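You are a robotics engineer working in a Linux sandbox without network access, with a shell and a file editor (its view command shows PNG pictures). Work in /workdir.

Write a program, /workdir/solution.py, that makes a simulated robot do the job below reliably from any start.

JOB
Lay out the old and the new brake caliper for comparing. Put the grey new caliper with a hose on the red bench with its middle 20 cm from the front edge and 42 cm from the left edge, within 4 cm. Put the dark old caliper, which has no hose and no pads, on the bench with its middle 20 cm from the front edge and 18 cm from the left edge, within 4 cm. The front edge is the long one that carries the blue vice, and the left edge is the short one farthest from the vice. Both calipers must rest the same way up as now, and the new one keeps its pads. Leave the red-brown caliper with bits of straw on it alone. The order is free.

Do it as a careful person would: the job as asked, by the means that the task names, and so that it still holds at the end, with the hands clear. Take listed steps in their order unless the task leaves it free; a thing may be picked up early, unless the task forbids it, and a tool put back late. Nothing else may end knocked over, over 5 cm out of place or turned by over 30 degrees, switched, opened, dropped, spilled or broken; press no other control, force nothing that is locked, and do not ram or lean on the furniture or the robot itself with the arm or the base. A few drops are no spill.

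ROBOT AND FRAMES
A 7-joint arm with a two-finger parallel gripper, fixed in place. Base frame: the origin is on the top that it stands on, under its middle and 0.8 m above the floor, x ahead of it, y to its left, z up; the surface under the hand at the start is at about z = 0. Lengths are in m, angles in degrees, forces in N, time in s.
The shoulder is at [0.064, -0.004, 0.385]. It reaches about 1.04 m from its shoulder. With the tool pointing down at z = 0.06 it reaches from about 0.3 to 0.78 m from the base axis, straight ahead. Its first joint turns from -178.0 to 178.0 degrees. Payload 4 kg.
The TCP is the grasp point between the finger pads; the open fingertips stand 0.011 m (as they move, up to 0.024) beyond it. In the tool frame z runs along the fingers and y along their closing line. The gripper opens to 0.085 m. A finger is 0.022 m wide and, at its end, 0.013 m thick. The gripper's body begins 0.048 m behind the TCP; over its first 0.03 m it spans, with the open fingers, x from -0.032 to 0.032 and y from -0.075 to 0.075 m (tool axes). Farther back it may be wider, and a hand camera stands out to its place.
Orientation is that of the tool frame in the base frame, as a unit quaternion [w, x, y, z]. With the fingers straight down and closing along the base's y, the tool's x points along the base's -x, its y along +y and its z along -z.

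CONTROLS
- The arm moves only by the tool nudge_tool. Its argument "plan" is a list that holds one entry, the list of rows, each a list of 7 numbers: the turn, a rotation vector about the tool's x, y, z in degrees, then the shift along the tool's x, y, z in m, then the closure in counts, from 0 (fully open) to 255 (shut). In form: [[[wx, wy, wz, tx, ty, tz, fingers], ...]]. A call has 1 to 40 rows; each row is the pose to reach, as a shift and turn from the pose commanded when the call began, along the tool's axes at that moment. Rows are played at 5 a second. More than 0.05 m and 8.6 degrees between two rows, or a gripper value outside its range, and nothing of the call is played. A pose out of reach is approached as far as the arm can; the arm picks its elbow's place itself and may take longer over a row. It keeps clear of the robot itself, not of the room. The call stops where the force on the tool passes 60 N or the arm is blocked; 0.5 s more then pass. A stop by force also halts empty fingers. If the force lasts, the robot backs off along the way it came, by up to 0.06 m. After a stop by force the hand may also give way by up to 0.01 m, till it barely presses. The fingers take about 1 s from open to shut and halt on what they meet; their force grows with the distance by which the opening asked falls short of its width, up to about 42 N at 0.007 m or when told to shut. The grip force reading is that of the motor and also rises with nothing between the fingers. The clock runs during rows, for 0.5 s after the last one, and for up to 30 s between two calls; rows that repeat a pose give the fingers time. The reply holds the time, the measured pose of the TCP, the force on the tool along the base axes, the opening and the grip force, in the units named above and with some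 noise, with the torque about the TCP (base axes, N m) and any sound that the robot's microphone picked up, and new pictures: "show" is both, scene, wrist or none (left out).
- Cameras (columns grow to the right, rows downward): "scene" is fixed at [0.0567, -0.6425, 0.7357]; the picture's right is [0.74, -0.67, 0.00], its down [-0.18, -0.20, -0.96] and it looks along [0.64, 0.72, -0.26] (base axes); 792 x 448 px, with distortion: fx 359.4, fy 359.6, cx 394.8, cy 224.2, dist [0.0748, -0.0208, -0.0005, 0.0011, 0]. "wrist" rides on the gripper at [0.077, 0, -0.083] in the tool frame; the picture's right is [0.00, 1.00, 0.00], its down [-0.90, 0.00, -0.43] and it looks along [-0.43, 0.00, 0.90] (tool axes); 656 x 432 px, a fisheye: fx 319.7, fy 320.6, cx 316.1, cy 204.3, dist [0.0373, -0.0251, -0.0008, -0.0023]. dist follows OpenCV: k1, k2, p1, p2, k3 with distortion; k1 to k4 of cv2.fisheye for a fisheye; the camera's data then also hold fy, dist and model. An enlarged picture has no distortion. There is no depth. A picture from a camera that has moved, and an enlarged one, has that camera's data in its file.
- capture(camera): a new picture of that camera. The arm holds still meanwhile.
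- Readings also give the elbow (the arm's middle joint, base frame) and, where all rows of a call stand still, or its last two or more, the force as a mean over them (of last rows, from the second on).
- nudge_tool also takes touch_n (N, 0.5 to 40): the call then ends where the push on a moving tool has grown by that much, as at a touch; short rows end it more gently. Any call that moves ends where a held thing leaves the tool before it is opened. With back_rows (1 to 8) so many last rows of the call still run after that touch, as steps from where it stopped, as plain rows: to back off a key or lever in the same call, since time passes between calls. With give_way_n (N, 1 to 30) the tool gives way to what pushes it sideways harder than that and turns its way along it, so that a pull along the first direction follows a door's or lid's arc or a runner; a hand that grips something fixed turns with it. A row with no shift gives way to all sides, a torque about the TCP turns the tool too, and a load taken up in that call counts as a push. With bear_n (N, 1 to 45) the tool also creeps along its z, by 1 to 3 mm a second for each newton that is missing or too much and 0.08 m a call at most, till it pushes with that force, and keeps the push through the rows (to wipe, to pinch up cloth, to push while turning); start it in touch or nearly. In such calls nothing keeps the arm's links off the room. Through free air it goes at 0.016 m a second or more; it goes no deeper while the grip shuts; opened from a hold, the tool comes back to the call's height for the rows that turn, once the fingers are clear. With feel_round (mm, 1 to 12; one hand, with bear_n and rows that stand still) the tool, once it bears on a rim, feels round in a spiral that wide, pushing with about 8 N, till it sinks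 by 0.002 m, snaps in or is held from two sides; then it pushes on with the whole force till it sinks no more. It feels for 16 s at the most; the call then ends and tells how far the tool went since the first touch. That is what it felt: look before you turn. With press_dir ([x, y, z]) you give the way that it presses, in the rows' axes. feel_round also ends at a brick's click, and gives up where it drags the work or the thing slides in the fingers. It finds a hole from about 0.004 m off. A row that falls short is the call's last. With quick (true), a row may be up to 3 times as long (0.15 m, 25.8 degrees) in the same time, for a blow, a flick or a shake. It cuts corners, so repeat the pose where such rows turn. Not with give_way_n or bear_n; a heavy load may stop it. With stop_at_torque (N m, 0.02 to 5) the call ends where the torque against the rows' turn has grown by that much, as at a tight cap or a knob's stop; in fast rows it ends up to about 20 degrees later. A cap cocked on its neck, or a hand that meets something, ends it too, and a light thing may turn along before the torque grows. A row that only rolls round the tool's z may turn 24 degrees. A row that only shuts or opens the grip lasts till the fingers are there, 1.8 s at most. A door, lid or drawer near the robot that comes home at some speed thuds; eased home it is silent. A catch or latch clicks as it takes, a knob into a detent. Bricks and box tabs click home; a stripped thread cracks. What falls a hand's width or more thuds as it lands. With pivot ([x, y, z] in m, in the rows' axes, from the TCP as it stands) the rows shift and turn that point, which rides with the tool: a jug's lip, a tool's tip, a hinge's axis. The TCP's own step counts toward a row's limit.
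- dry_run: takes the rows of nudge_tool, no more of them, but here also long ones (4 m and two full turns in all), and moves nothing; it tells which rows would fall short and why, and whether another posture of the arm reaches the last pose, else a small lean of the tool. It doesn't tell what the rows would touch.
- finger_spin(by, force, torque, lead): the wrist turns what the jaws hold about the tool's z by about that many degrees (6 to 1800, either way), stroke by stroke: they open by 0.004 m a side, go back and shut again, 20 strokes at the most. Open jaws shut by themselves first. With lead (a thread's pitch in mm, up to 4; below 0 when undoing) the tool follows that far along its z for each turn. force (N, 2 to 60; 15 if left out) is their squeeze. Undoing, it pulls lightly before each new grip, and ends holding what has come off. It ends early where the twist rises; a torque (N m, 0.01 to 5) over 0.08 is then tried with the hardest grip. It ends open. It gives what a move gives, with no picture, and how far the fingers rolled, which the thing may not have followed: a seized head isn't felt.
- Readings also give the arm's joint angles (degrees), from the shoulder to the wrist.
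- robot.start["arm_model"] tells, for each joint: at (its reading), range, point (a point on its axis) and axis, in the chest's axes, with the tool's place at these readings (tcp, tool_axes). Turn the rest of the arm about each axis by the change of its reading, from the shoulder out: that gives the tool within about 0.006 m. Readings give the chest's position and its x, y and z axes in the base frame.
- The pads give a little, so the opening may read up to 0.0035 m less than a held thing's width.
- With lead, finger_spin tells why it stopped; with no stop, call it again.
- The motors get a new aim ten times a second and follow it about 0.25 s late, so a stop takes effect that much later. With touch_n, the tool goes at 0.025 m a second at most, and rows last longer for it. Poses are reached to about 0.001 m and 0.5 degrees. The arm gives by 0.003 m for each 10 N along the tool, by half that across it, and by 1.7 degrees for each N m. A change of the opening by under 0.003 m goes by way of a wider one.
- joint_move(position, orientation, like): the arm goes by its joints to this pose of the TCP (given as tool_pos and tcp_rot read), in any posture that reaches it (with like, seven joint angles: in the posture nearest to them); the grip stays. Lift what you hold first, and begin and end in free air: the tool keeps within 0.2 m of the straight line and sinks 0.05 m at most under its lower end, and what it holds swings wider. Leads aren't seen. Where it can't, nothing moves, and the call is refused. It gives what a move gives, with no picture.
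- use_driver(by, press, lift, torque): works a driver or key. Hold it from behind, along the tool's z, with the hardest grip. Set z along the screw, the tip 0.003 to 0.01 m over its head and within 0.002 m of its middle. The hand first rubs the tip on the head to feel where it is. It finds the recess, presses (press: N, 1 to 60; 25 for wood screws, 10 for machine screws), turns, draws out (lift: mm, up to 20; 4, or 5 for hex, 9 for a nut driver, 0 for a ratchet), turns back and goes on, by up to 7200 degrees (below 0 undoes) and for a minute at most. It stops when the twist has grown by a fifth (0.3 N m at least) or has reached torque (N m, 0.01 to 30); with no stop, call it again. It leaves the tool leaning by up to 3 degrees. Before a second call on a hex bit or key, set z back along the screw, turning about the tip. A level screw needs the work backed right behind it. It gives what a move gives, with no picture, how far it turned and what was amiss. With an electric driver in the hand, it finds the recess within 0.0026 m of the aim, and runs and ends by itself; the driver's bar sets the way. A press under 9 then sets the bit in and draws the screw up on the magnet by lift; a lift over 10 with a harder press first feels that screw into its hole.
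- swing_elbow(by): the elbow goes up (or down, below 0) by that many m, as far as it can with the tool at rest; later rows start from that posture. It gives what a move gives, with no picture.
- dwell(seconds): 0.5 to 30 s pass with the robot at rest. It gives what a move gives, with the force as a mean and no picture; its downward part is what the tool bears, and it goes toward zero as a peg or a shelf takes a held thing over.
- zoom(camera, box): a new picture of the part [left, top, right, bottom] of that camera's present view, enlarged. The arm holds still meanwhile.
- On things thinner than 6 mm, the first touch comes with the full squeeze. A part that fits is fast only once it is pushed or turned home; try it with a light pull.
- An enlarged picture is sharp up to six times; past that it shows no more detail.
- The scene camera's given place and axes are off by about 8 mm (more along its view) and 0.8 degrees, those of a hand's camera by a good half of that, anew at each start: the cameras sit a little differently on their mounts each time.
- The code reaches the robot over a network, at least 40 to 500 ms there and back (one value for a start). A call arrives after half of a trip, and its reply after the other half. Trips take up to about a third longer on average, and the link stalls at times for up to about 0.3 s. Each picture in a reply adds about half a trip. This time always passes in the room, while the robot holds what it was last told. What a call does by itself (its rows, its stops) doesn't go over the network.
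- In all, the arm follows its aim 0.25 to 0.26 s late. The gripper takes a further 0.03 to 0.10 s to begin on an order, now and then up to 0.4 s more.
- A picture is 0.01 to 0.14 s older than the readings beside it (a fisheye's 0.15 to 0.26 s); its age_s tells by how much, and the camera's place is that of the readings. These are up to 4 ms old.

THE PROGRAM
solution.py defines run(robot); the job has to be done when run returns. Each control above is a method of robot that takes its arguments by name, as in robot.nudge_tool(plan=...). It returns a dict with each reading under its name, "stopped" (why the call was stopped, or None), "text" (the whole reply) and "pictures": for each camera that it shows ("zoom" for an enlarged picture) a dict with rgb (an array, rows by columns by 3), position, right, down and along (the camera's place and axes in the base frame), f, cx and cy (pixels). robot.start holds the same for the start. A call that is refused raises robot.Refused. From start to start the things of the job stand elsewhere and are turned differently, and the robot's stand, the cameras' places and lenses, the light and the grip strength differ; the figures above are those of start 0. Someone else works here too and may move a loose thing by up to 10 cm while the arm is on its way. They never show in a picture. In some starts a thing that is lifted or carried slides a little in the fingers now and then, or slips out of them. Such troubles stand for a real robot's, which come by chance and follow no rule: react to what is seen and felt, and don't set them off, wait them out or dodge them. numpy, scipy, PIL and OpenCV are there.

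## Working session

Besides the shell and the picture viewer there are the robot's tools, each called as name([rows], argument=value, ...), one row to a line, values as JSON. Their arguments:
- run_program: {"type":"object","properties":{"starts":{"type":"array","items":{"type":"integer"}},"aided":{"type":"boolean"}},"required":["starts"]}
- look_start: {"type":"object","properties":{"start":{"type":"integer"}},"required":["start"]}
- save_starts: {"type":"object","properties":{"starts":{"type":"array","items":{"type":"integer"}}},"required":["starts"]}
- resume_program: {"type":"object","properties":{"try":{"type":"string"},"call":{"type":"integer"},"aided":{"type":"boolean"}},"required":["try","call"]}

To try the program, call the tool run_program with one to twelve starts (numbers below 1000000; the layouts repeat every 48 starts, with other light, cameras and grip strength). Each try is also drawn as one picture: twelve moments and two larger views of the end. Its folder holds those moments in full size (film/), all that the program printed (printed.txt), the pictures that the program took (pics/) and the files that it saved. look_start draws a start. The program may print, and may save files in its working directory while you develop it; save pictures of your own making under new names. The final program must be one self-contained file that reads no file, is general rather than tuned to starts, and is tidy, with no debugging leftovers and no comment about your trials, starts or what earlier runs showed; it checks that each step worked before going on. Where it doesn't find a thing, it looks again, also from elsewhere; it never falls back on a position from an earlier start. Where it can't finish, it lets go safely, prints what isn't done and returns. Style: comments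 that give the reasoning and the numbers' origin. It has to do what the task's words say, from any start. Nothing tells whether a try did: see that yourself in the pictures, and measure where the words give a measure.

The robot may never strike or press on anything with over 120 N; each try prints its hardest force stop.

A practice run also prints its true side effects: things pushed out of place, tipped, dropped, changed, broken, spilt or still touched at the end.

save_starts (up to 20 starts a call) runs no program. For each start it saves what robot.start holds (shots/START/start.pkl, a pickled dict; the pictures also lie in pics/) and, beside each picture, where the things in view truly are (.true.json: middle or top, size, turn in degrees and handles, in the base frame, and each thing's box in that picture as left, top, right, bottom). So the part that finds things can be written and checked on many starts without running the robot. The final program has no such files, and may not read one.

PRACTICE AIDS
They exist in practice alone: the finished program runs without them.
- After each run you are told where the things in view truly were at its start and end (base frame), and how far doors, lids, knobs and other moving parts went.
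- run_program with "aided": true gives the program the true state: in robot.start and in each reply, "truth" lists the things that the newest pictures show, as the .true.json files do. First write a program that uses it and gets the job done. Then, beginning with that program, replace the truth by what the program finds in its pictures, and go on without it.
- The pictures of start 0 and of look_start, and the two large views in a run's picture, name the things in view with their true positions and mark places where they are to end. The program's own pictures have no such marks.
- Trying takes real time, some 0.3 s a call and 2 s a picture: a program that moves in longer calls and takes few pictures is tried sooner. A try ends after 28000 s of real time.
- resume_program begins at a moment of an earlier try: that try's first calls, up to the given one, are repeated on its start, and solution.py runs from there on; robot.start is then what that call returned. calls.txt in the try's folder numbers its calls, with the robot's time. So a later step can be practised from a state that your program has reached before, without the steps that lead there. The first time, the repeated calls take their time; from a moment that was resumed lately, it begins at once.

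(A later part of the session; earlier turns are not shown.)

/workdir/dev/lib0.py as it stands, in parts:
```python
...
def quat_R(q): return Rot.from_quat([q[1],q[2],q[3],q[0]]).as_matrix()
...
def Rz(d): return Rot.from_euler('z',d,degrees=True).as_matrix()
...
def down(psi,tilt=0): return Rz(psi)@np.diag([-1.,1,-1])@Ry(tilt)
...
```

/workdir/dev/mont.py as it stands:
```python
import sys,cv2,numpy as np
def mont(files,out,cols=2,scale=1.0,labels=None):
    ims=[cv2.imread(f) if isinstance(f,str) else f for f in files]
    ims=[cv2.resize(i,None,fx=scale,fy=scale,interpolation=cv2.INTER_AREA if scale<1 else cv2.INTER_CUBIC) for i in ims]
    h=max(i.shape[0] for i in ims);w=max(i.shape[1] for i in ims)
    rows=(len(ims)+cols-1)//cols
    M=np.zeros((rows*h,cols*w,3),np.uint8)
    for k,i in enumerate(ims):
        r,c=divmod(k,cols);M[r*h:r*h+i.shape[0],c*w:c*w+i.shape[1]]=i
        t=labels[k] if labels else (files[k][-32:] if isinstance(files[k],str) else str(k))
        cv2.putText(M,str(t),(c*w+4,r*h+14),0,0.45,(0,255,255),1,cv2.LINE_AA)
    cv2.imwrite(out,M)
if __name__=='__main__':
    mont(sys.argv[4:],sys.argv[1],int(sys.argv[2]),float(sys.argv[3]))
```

```bash
cd /workdir && python3 -c "
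import pickle,numpy as np,sys
sys.path.insert(0,'dev')
from lib0 import *
import glob
for f in sorted(glob.glob('runs/012_start*/shots.pkl')):
    D=pickle.load(open(f,'rb'))
    print(f,D['rot'],np.round(D['o'],3))
    for s in D['shots']:
        if s['tag'] in('lowgre',) : print('  ',s['tag'],np.round(s['tool'][0],3),np.hypot(*s['tool'][0][:2]).round(3),s['q'])
D=pickle.load(open('runs/012_start19/shots.pkl','rb'))
for s in D['shots']: print(s['tag'],s['kind'],np.round(s['tool'][0],3),s['q'])
"; python3 dev/mont.py view/a.png 2 1 runs/012_start19/pics/029_wrist.png runs/012_start19/pics/031_wrist.png runs/012_start19/pics/035_wrist.png runs/012_start19/pics/026_wrist.png; ls runs/012_start19/film
```

```text
runs/012_start11/shots.pkl 0 [0.001 0.    0.   ]
   lowgre [0.455 0.533 0.121] 0.701 [45.3, 66.6, -22.8, 50.6, 23.0, 66.2, 94.5]
runs/012_start12/shots.pkl -45 [-0.036 -0.035  0.   ]
   lowgre [0.663 0.022 0.12 ] 0.664 [0.2, 56.6, -3.3, 70.1, 3.3, 53.2, 111.1]
runs/012_start13/shots.pkl 0 [0.001 0.    0.   ]
   lowgre [0.454 0.533 0.121] 0.7 [44.8, 67.3, -25.6, 50.0, 26.3, 67.5, 92.4]
runs/012_start16/shots.pkl -45 [-0.036 -0.035  0.   ]
   lowgre [0.663 0.018 0.12 ] 0.663 [-6.0, 57.7, -15.9, 69.9, 16.6, 54.3, 102.5]
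runs/012_start19/shots.pkl 0 [0.001 0.    0.   ]
   lowgre [0.481 0.436 0.133] 0.649 [29.4, 56.9, -30.2, 75.9, 30.2, 49.6, 74.2]
runs/012_start22/shots.pkl 225 [-0.035  0.036  0.   ]
   lowgre [ 0.019 -0.662  0.121] 0.662 [-94.0, 64.4, -0.8, 51.2, 0.9, 64.2, 117.9]
runs/012_start31/shots.pkl 0 [0.001 0.    0.   ]
   lowgre [0.454 0.535 0.119] 0.702 [44.6, 67.3, -25.5, 50.2, 25.6, 66.7, 93.3]
runs/012_start32/shots.pkl 225 [-0. -0.  0.]
   lowgre [ 0.052 -0.699  0.122] 0.701 [-88.0, 71.0, 10.7, 35.9, -10.6, 73.7, 119.4]
runs/012_start33/shots.pkl -45 [-0.071 -0.     0.   ]
   lowgre [0.626 0.055 0.117] 0.629 [-6.3, 55.8, -22.5, 78.2, 24.2, 51.0, 92.6]
runs/012_start5/shots.pkl 0 [-0.001 -0.05   0.   ]
   lowgre [0.456 0.485 0.12 ] 0.666 [45.4, 60.2, -12.0, 63.1, 12.4, 57.9, 102.1]
runs/012_start7/shots.pkl 0 [0.001 0.    0.   ]
   lowgre [0.455 0.533 0.12 ] 0.701 [43.5, 67.8, -29.2, 50.2, 29.8, 67.9, 91.0]
runs/012_start8/shots.pkl 225 [-0.035  0.036  0.   ]
   lowgre [ 0.021 -0.663  0.12 ] 0.663 [-90.8, 65.0, 7.0, 50.2, -6.6, 65.5, 121.3]
start scene [0.177 0.48  0.268] [74.7, 32.5, -2.3, 88.7, 1.4, 58.8, 102.6]
start wrist [0.177 0.48  0.268] [74.7, 32.5, -2.3, 88.7, 1.4, 58.8, 102.6]
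survey wrist [0.097 0.419 0.441] [76.6, 15.3, -11.1, 82.5, 3.0, 82.3, 124.1]
survey wrist [0.098 0.418 0.439] [84.5, 14.9, -0.2, 82.9, 0.0, 82.1, 37.0]
survey wrist [0.098 0.418 0.44 ] [83.5, 14.9, -1.5, 82.9, 0.3, 82.1, -53.1]
survey wrist [0.098 0.419 0.44 ] [84.8, 14.9, 0.3, 82.7, -0.2, 82.3, -142.5]
far wrist [0.098 0.418 0.441] [72.3, 39.0, -19.5, 53.6, 2.2, 117.3, -19.5]
corner wrist [0.098 0.565 0.373] [66.9, 38.8, -40.4, 65.7, 26.7, 79.2, 57.0]
hoverold wrist [0.236 0.568 0.347] [57.5, 41.7, -32.3, 62.5, 22.4, 76.2, 42.0]
hoverold zoom [0.236 0.568 0.347] [57.5, 41.7, -32.3, 62.5, 22.4, 76.2, 42.0]
hoverold wrist [0.236 0.566 0.347] [70.2, 38.1, -4.9, 63.4, 3.2, 73.8, -66.2]
hoverold zoom [0.236 0.566 0.347] [70.2, 38.1, -4.9, 63.4, 3.2, 73.8, -66.2]
lowold wrist [0.239 0.583 0.138] [70.8, 53.0, -3.7, 74.8, 4.0, 47.5, -67.1]
seatold wrist [0.212 0.586 0.067] [73.5, 59.1, -3.6, 77.0, 5.3, 39.2, -70.7]
hovergre wrist [0.456 0.406 0.339] [40.2, 35.2, -7.6, 70.1, 2.3, 70.6, -27.4]
hovergre zoom [0.456 0.406 0.339] [40.2, 35.2, -7.6, 70.1, 2.3, 70.6, -27.4]
hovergre wrist [0.457 0.406 0.338] [26.0, 39.5, -35.7, 69.6, 21.2, 72.6, 79.7]
hovergre zoom [0.457 0.406 0.338] [26.0, 39.5, -35.7, 69.6, 21.2, 72.6, 79.7]
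lowgre wrist [0.481 0.436 0.133] [29.4, 56.9, -30.2, 75.9, 30.2, 49.6, 74.2]
seatgre wrist [0.487 0.435 0.121] [27.7, 56.1, -29.8, 82.0, 33.8, 40.0, 75.9]
end scene [0.445 0.52  0.326] [38.3, 47.0, -34.3, 57.8, 25.7, 71.6, 76.6]
00_0s.png
01_6s.png
02_13s.png
03_19s.png
04_25s.png
05_32s.png
06_37s.png
07_42s.png
08_49s.png
09_55s.png
10_57s.png
11_57s.png
```

View /workdir/view/a.png

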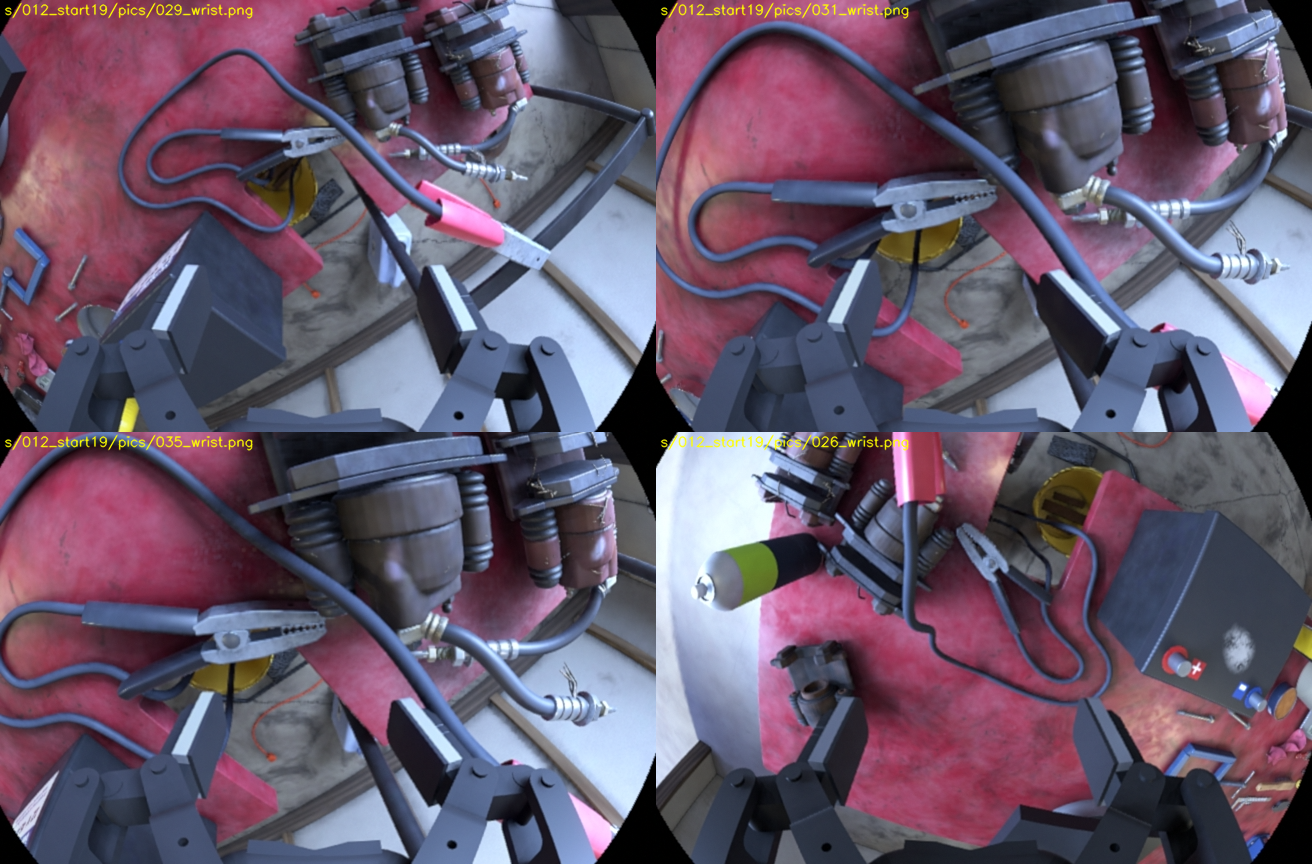

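```bash
cd /workdir && cat > dev/ds.py <<'E'
import pickle,glob,sys,numpy as np,cv2
sys.path.insert(0,'/workdir/dev')
from lib0 import *
STARTS=[5,7,8,11,12,13,16,19,22,31,32,33]
def load(s): return pickle.load(open(f'/workdir/runs/012_start{s}/shots.pkl','rb'))
def save(name,ims,cols,scale=1):
    ims=[cv2.resize(i if i.ndim==3 else np.dstack([i]*3),None,fx=scale,fy=scale,interpolation=cv2.INTER_AREA) for i in ims]
    h=max(i.shape[0] for i in ims); w=max(i.shape[1] for i in ims); rows=-(-len(ims)//cols)
    M=np.zeros((rows*h,cols*w,3),np.uint8)
    for k,i in enumerate(ims): M[k//cols*h:k//cols*h+i.shape[0],k%cols*w:k%cols*w+i.shape[1]]=i
    cv2.imwrite('/workdir/view/'+name,M[...,::-1])
E
python3 -c "
import sys; sys.path.insert(0,'dev')
from ds import *
for s in STARTS:
    D=load(s)
    for x in D['shots']:
        if x['tag'] in('far',):
            R=quat_R(x['tool'][1]); e=Rot.from_matrix(down(D['rot']-90,-35).T@R).as_rotvec(degrees=True)
            print(s,np.round(e,1),x['q'])
ims=[]
for s in (5,12,22):
    D=load(s)
    ims+=[x['cam']['rgb'] for x in D['shots'] if x['tag'] in('survey','far','corner')]
save('a.png',ims,3,0.75) if 0 else save('a.png',ims[:12],4,0.6)
"
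```

```text
5 [10.7  5.1 16.4] [73.9, 36.2, 4.4, 56.5, -2.6, 117.3, 0.3]
7 [10.6  5.  16.2] [72.6, 39.4, -20.7, 53.2, 2.4, 117.5, -20.9]
8 [6.  3.5 9.7] [-56.8, 36.5, 16.4, 57.5, -1.1, 117.6, 16.0]
11 [10.6  4.8 16.1] [68.1, 37.0, -9.6, 55.7, 2.5, 117.6, -6.1]
12 [1.5 1.2 2.5] [44.2, 34.5, 12.4, 61.9, -1.4, 117.6, 9.9]
13 [10.6  5.3 16.2] [71.9, 39.2, -21.3, 53.6, 3.0, 117.3, -20.6]
16 [2.9 1.8 4. ] [36.9, 34.7, -3.4, 61.1, 2.0, 117.5, 0.3]
19 [10.7  5.1 16.2] [72.3, 39.0, -19.5, 53.6, 2.2, 117.3, -19.5]
22 [ 7.2  3.5 10.5] [-56.0, 35.6, 8.0, 58.6, -1.9, 117.5, 5.8]
31 [10.5  5.  16.1] [72.0, 38.6, -16.2, 54.1, 1.8, 117.5, -16.1]
32 [5.6 3.2 8.9] [-56.5, 37.0, 20.8, 57.3, -1.4, 117.5, 20.7]
33 [-0.  -0.2  0.1] [23.9, 34.0, -11.3, 64.2, 13.4, 116.8, 12.1]
```

View /workdir/view/a.png

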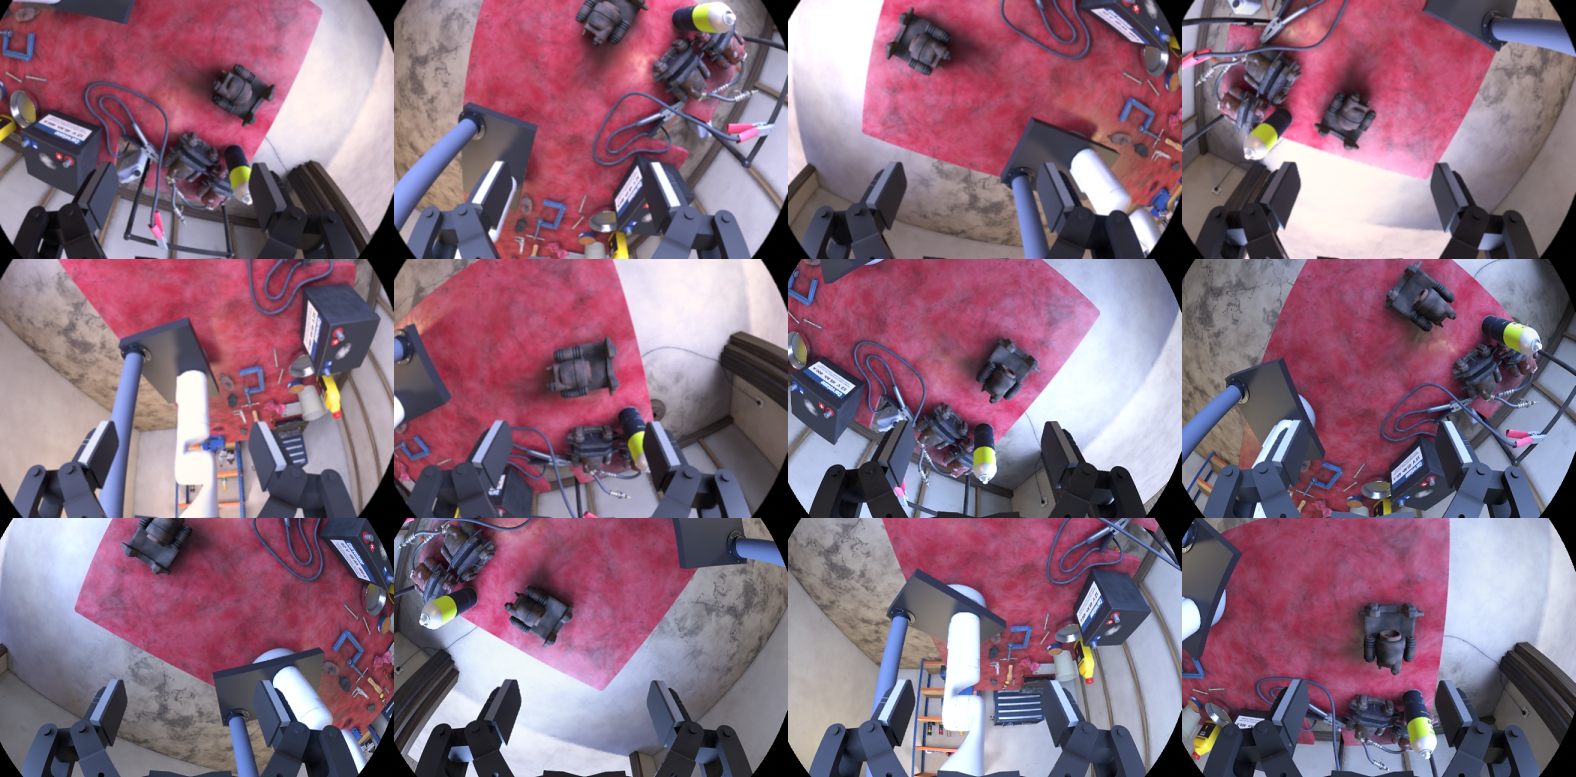

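```bash
cd /workdir && python3 -c "
import sys; sys.path.insert(0,'dev')
from ds import *
ims=[]
for s in (5,12,22,33):
    D=load(s)
    ims+=[x['cam']['rgb'] for x in D['shots'] if x['tag'] in('far',)]
save('a.png',ims,2,1)
D=load(5)
for k,t in D['shots'][-1]['truth'].items():
    if 'centre' in t: print(k,np.round(Rz(-D['rot'])@(np.array(t['centre'])-D['o']),3).tolist(),t.get('size'))
    else: print(k,{a:b for a,b in t.items() if a not in('name','box')})
"
```

```text
grey-brown brake caliper [0.454, 0.534, 0.036] [0.151, 0.166, 0.073]
old dirty brake caliper [0.194, 0.592, 0.036] [0.151, 0.166, 0.073]
brake cleaner can [0.392, 0.673, 0.103] [0.066, 0.066, 0.206]
red charger clamp [0.593, 0.502, 0.235] [0.162, 0.024, 0.044]
black charger clamp [0.448, 0.396, 0.012] [0.162, 0.024, 0.044]
```

View /workdir/view/a.png

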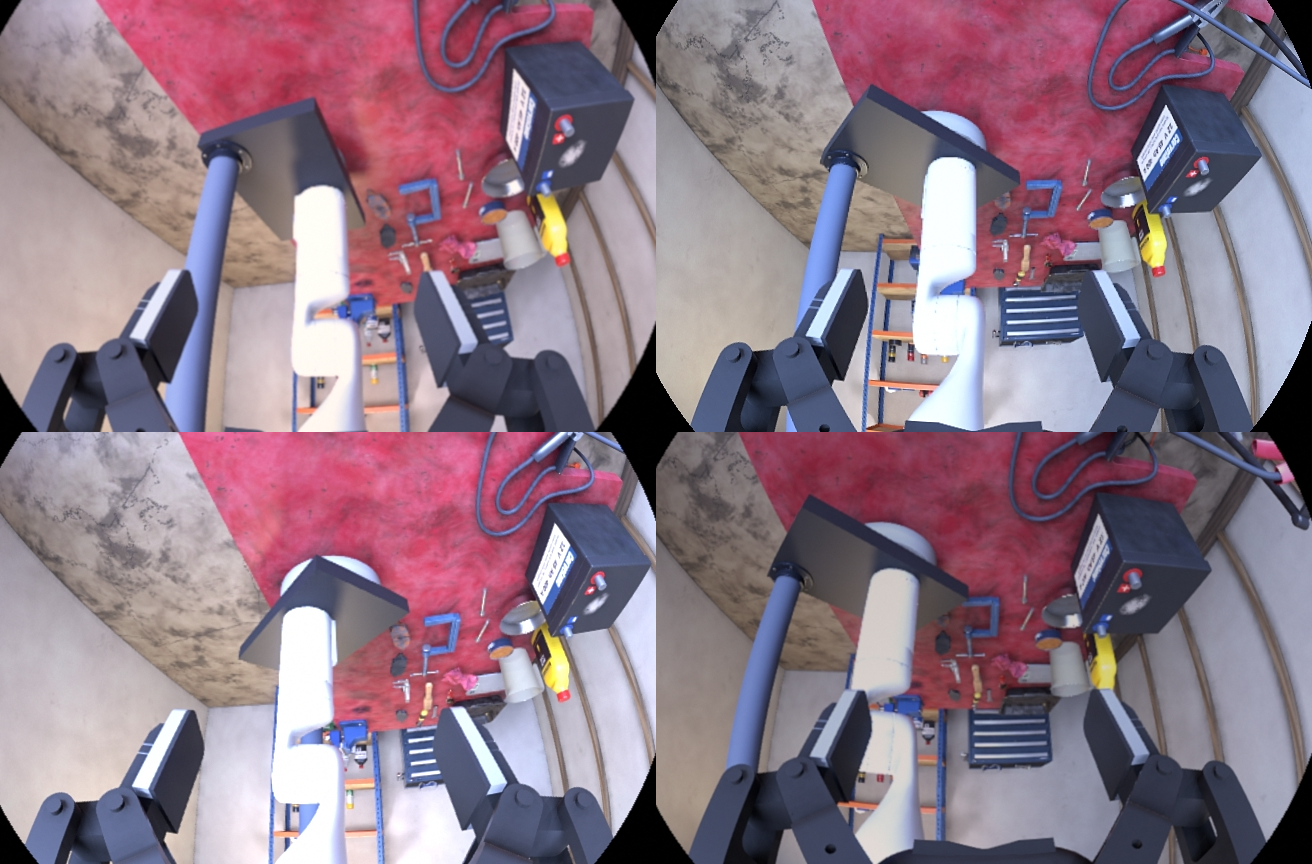

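```bash
cd /workdir && python3 -c "
import sys; sys.path.insert(0,'dev')
from ds import *
ims=[]
for s in (5,12,22,33):
    D=load(s)
    ims+=[x['cam']['rgb'] for x in D['shots'] if x['kind']=='zoom'][:4]
save('a.png',ims,4,.6)
"
```

```text
(no output)
```

View /workdir/view/a.png

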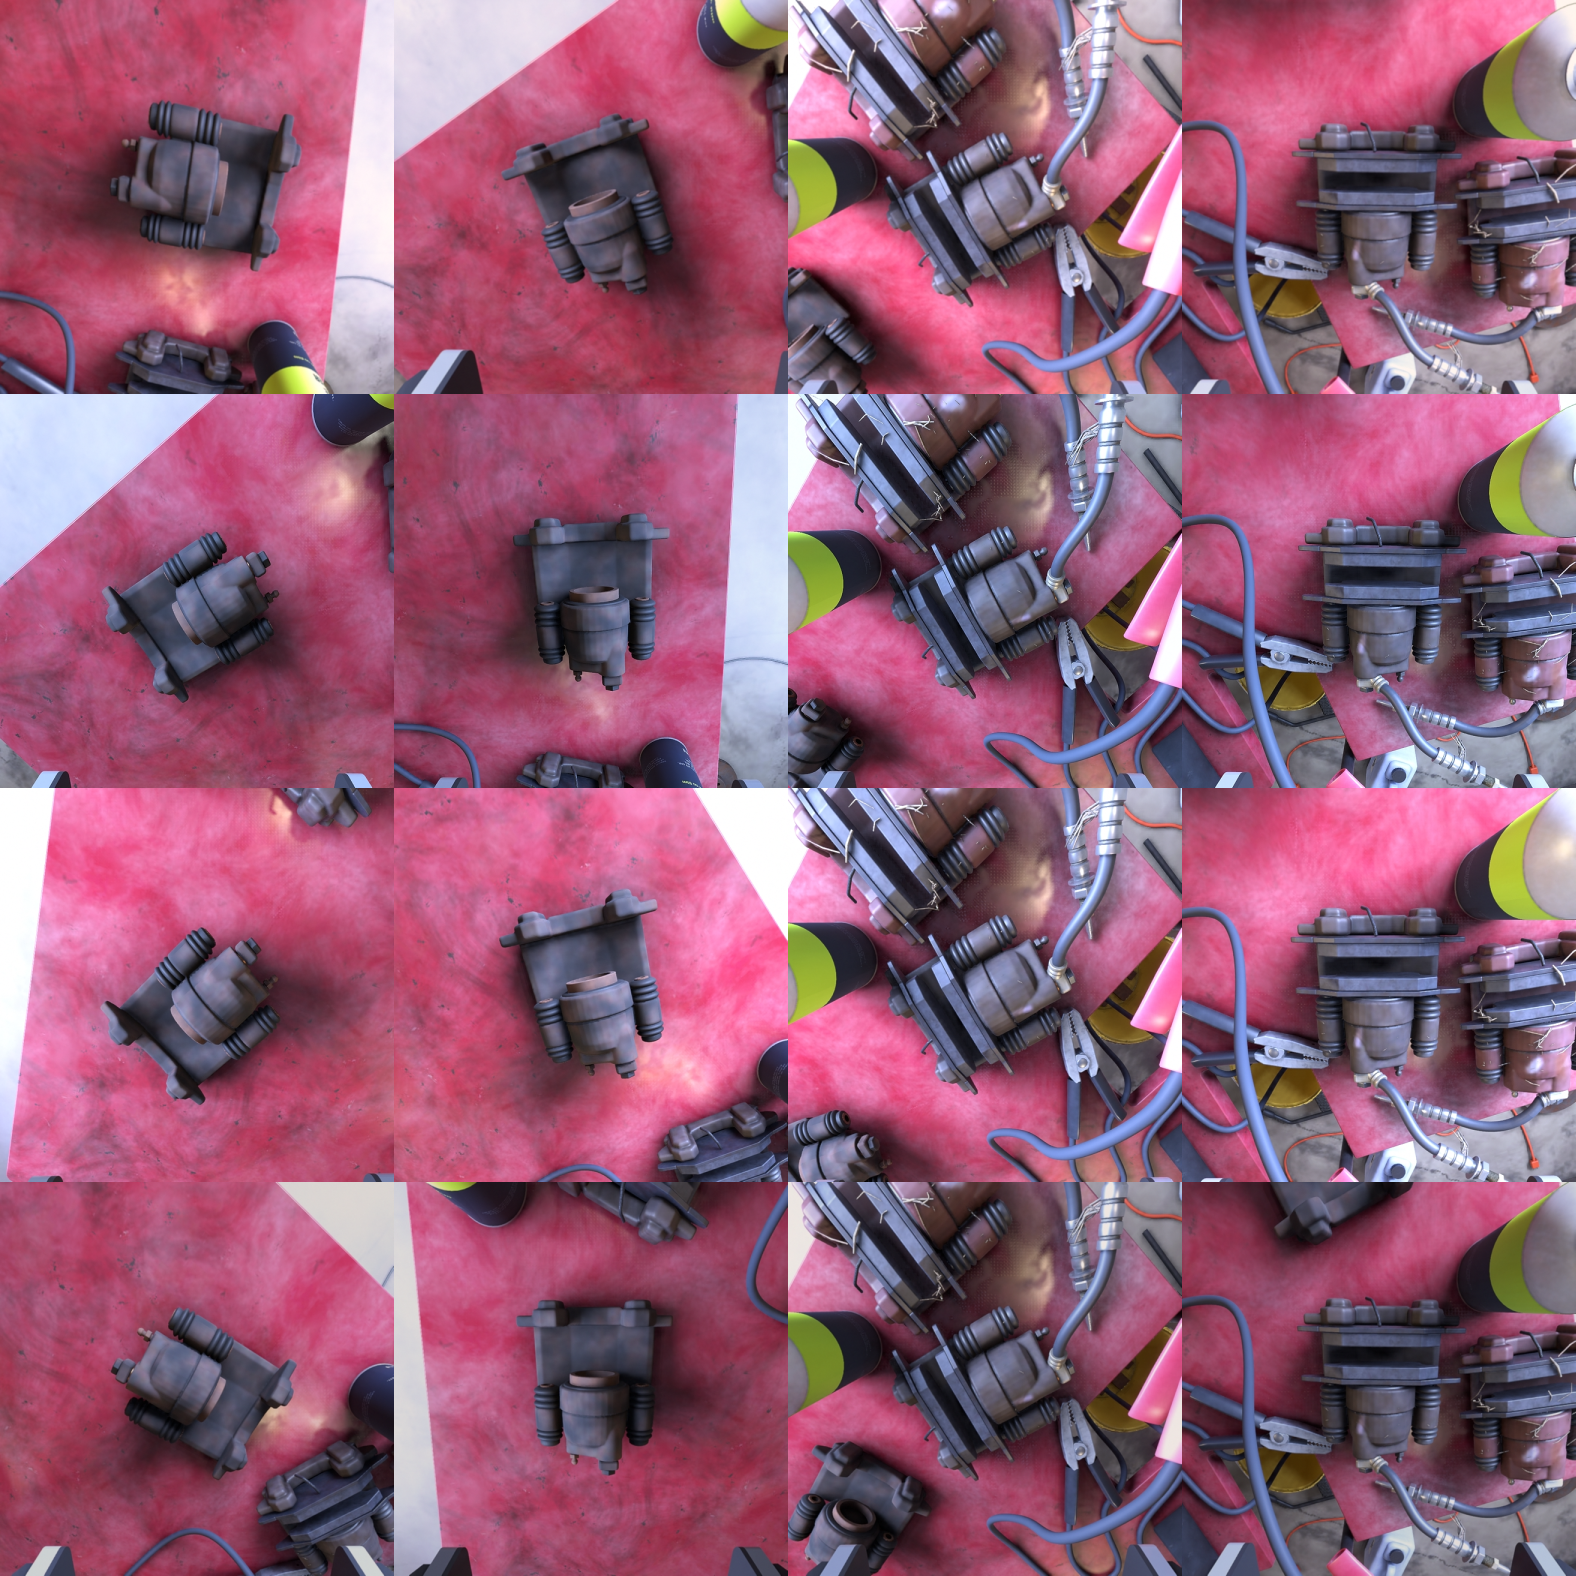

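```bash
cd /workdir && cat > dev/t1.py <<'E'
import sys; sys.path.insert(0,'dev')
from ds import *
def redness(rgb):
    f=cv2.GaussianBlur(rgb.astype(np.float32),(0,0),.8)
    return (f[...,0]-f[...,1])/(f[...,0]+f[...,1]+12)
ims=[]
for s in (5,12,22,33):
    D=load(s)
    L=[x['cam']['rgb'] for x in D['shots'] if x['tag']=='hovergre']
    for im in (L[2],cv2.resize(L[3],(432,432),interpolation=cv2.INTER_AREA)):
        r=redness(im)
        ims.append(cv2.applyColorMap(np.clip((r+.1)/.6*255,0,255).astype(np.uint8),cv2.COLORMAP_JET)[...,::-1])
    ims[-2:]=[np.hstack(ims[-2:])]
save('a.png',ims,2,.72)
E
python3 dev/t1.py
```

```text
(no output)
```

View /workdir/view/a.png

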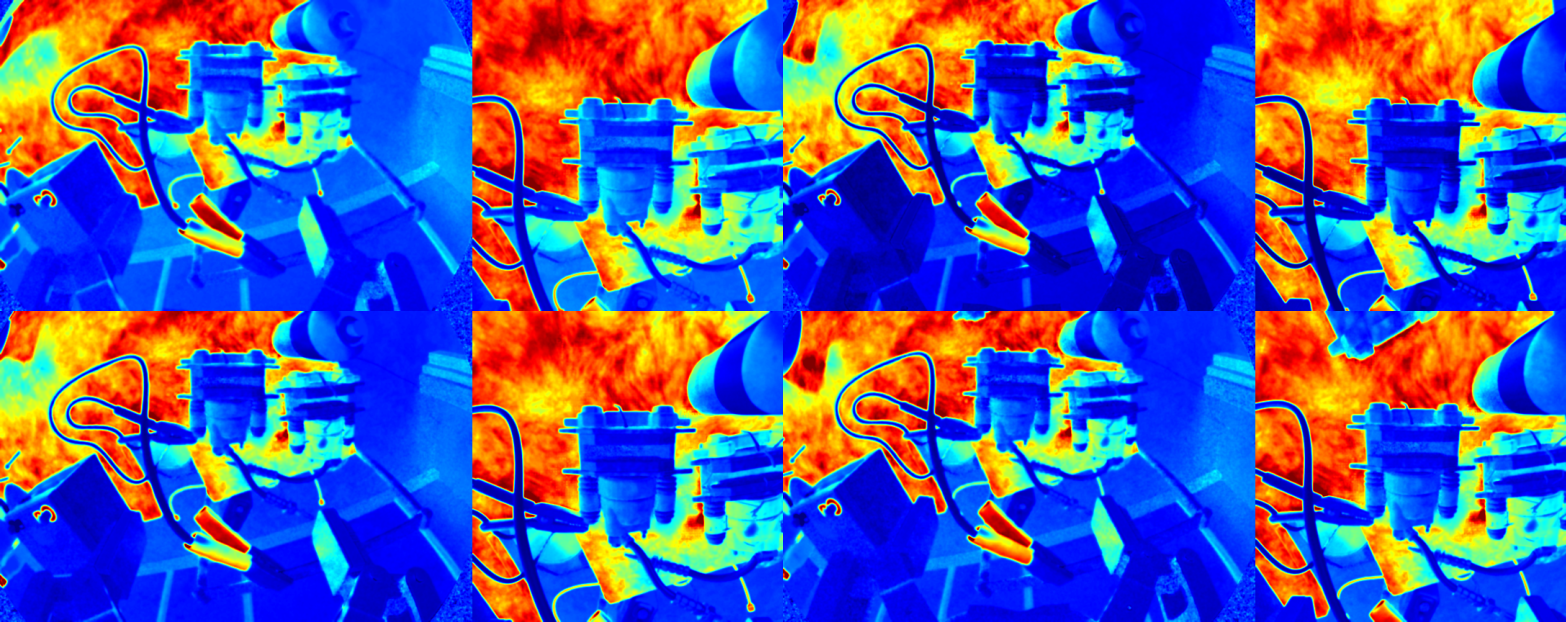

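```bash
cd /workdir && cat > dev/p1.py <<'E'
import numpy as np, cv2
from scipy.spatial.transform import Rotation
class View:
    def __init__(self, picture):
        self.cam = picture
        self.position = np.array(picture["position"], float)
        self.axes = np.array([picture["right"], picture["down"], picture["along"]], float)
        self.rgb = cv2.GaussianBlur(picture["rgb"].astype(np.float32), (0, 0), 0.7)
        r, g, b = cv2.split(self.rgb)
        self.redness = (r - g) / (r + g + 12)
        self.light = np.log(r + g + b + 30)
    def pixels(self, points):
        x, y, z = np.moveaxis((points - self.position) @ self.axes.T, -1, 0)
        cam, k = self.cam, self.cam.get("dist")
        off_axis = np.arctan2(np.hypot(x, y), z)
        if cam.get("model") == "fisheye":
            t2 = off_axis ** 2
            scale = off_axis * (1 + t2 * (k[0] + t2 * (k[1] + t2 * (k[2] + t2 * k[3])))) / (np.hypot(x, y) + 1e-9)
        else:
            scale = 1 / np.maximum(z, 1e-3)
        u, v = cam["cx"] + cam["f"] * x * scale, cam["cy"] + cam.get("fy", cam["f"]) * y * scale
        return u, v
def place(pose, local):
    c,s=np.cos(np.radians(pose[2])),np.sin(np.radians(pose[2]))
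    return np.stack([pose[0]+c*local[...,0]-s*local[...,1],pose[1]+s*local[...,0]+c*local[...,1],local[...,2]],-1)
E
cat > dev/t2.py <<'E'
import sys; sys.path.insert(0,'dev')
from ds import *
from p1 import *
NEW='grey-brown brake caliper'; OLD='old dirty brake caliper'
ims=[]
for N,tag in ((OLD,'hoverold'),(NEW,'hovergre')):
  for s,k in ((22,1),(22,0)):
    D=load(s)
    x=[x for x in D['shots'] if x['tag']==tag and x['kind']=='zoom'][k]
    t=x['truth'][N]; pose=[*t['centre'][:2],t['yaw']]
    V=View(x['cam']); res=.00028
    g=np.arange(-.1,.1,res); X,Y=np.meshgrid(g,-g)
    u,v=V.pixels(place(pose,np.stack([X,Y,X*0+.04],-1)))
    im=cv2.remap(x['cam']['rgb'],u.astype(np.float32),v.astype(np.float32),cv2.INTER_CUBIC)
    im=(255*(im/255.)**.7).astype(np.uint8)
    for a in np.arange(-.1,.1,.02):
        i=int((a+.1)/res); im[i,::4]=(0,255,0); im[::4,i]=(0,255,0)
    ims.append(im)
    print(np.round(Rz(-pose[2])@(V.position-np.array([*pose[:2],0])),3))
save('a.png',ims,2,1)
E
python3 dev/t2.py
```

```text
[-0.003 -0.05   0.421]
[-0.043  0.078  0.421]
[ 0.002 -0.077  0.414]
[-0.064  0.039  0.415]
```

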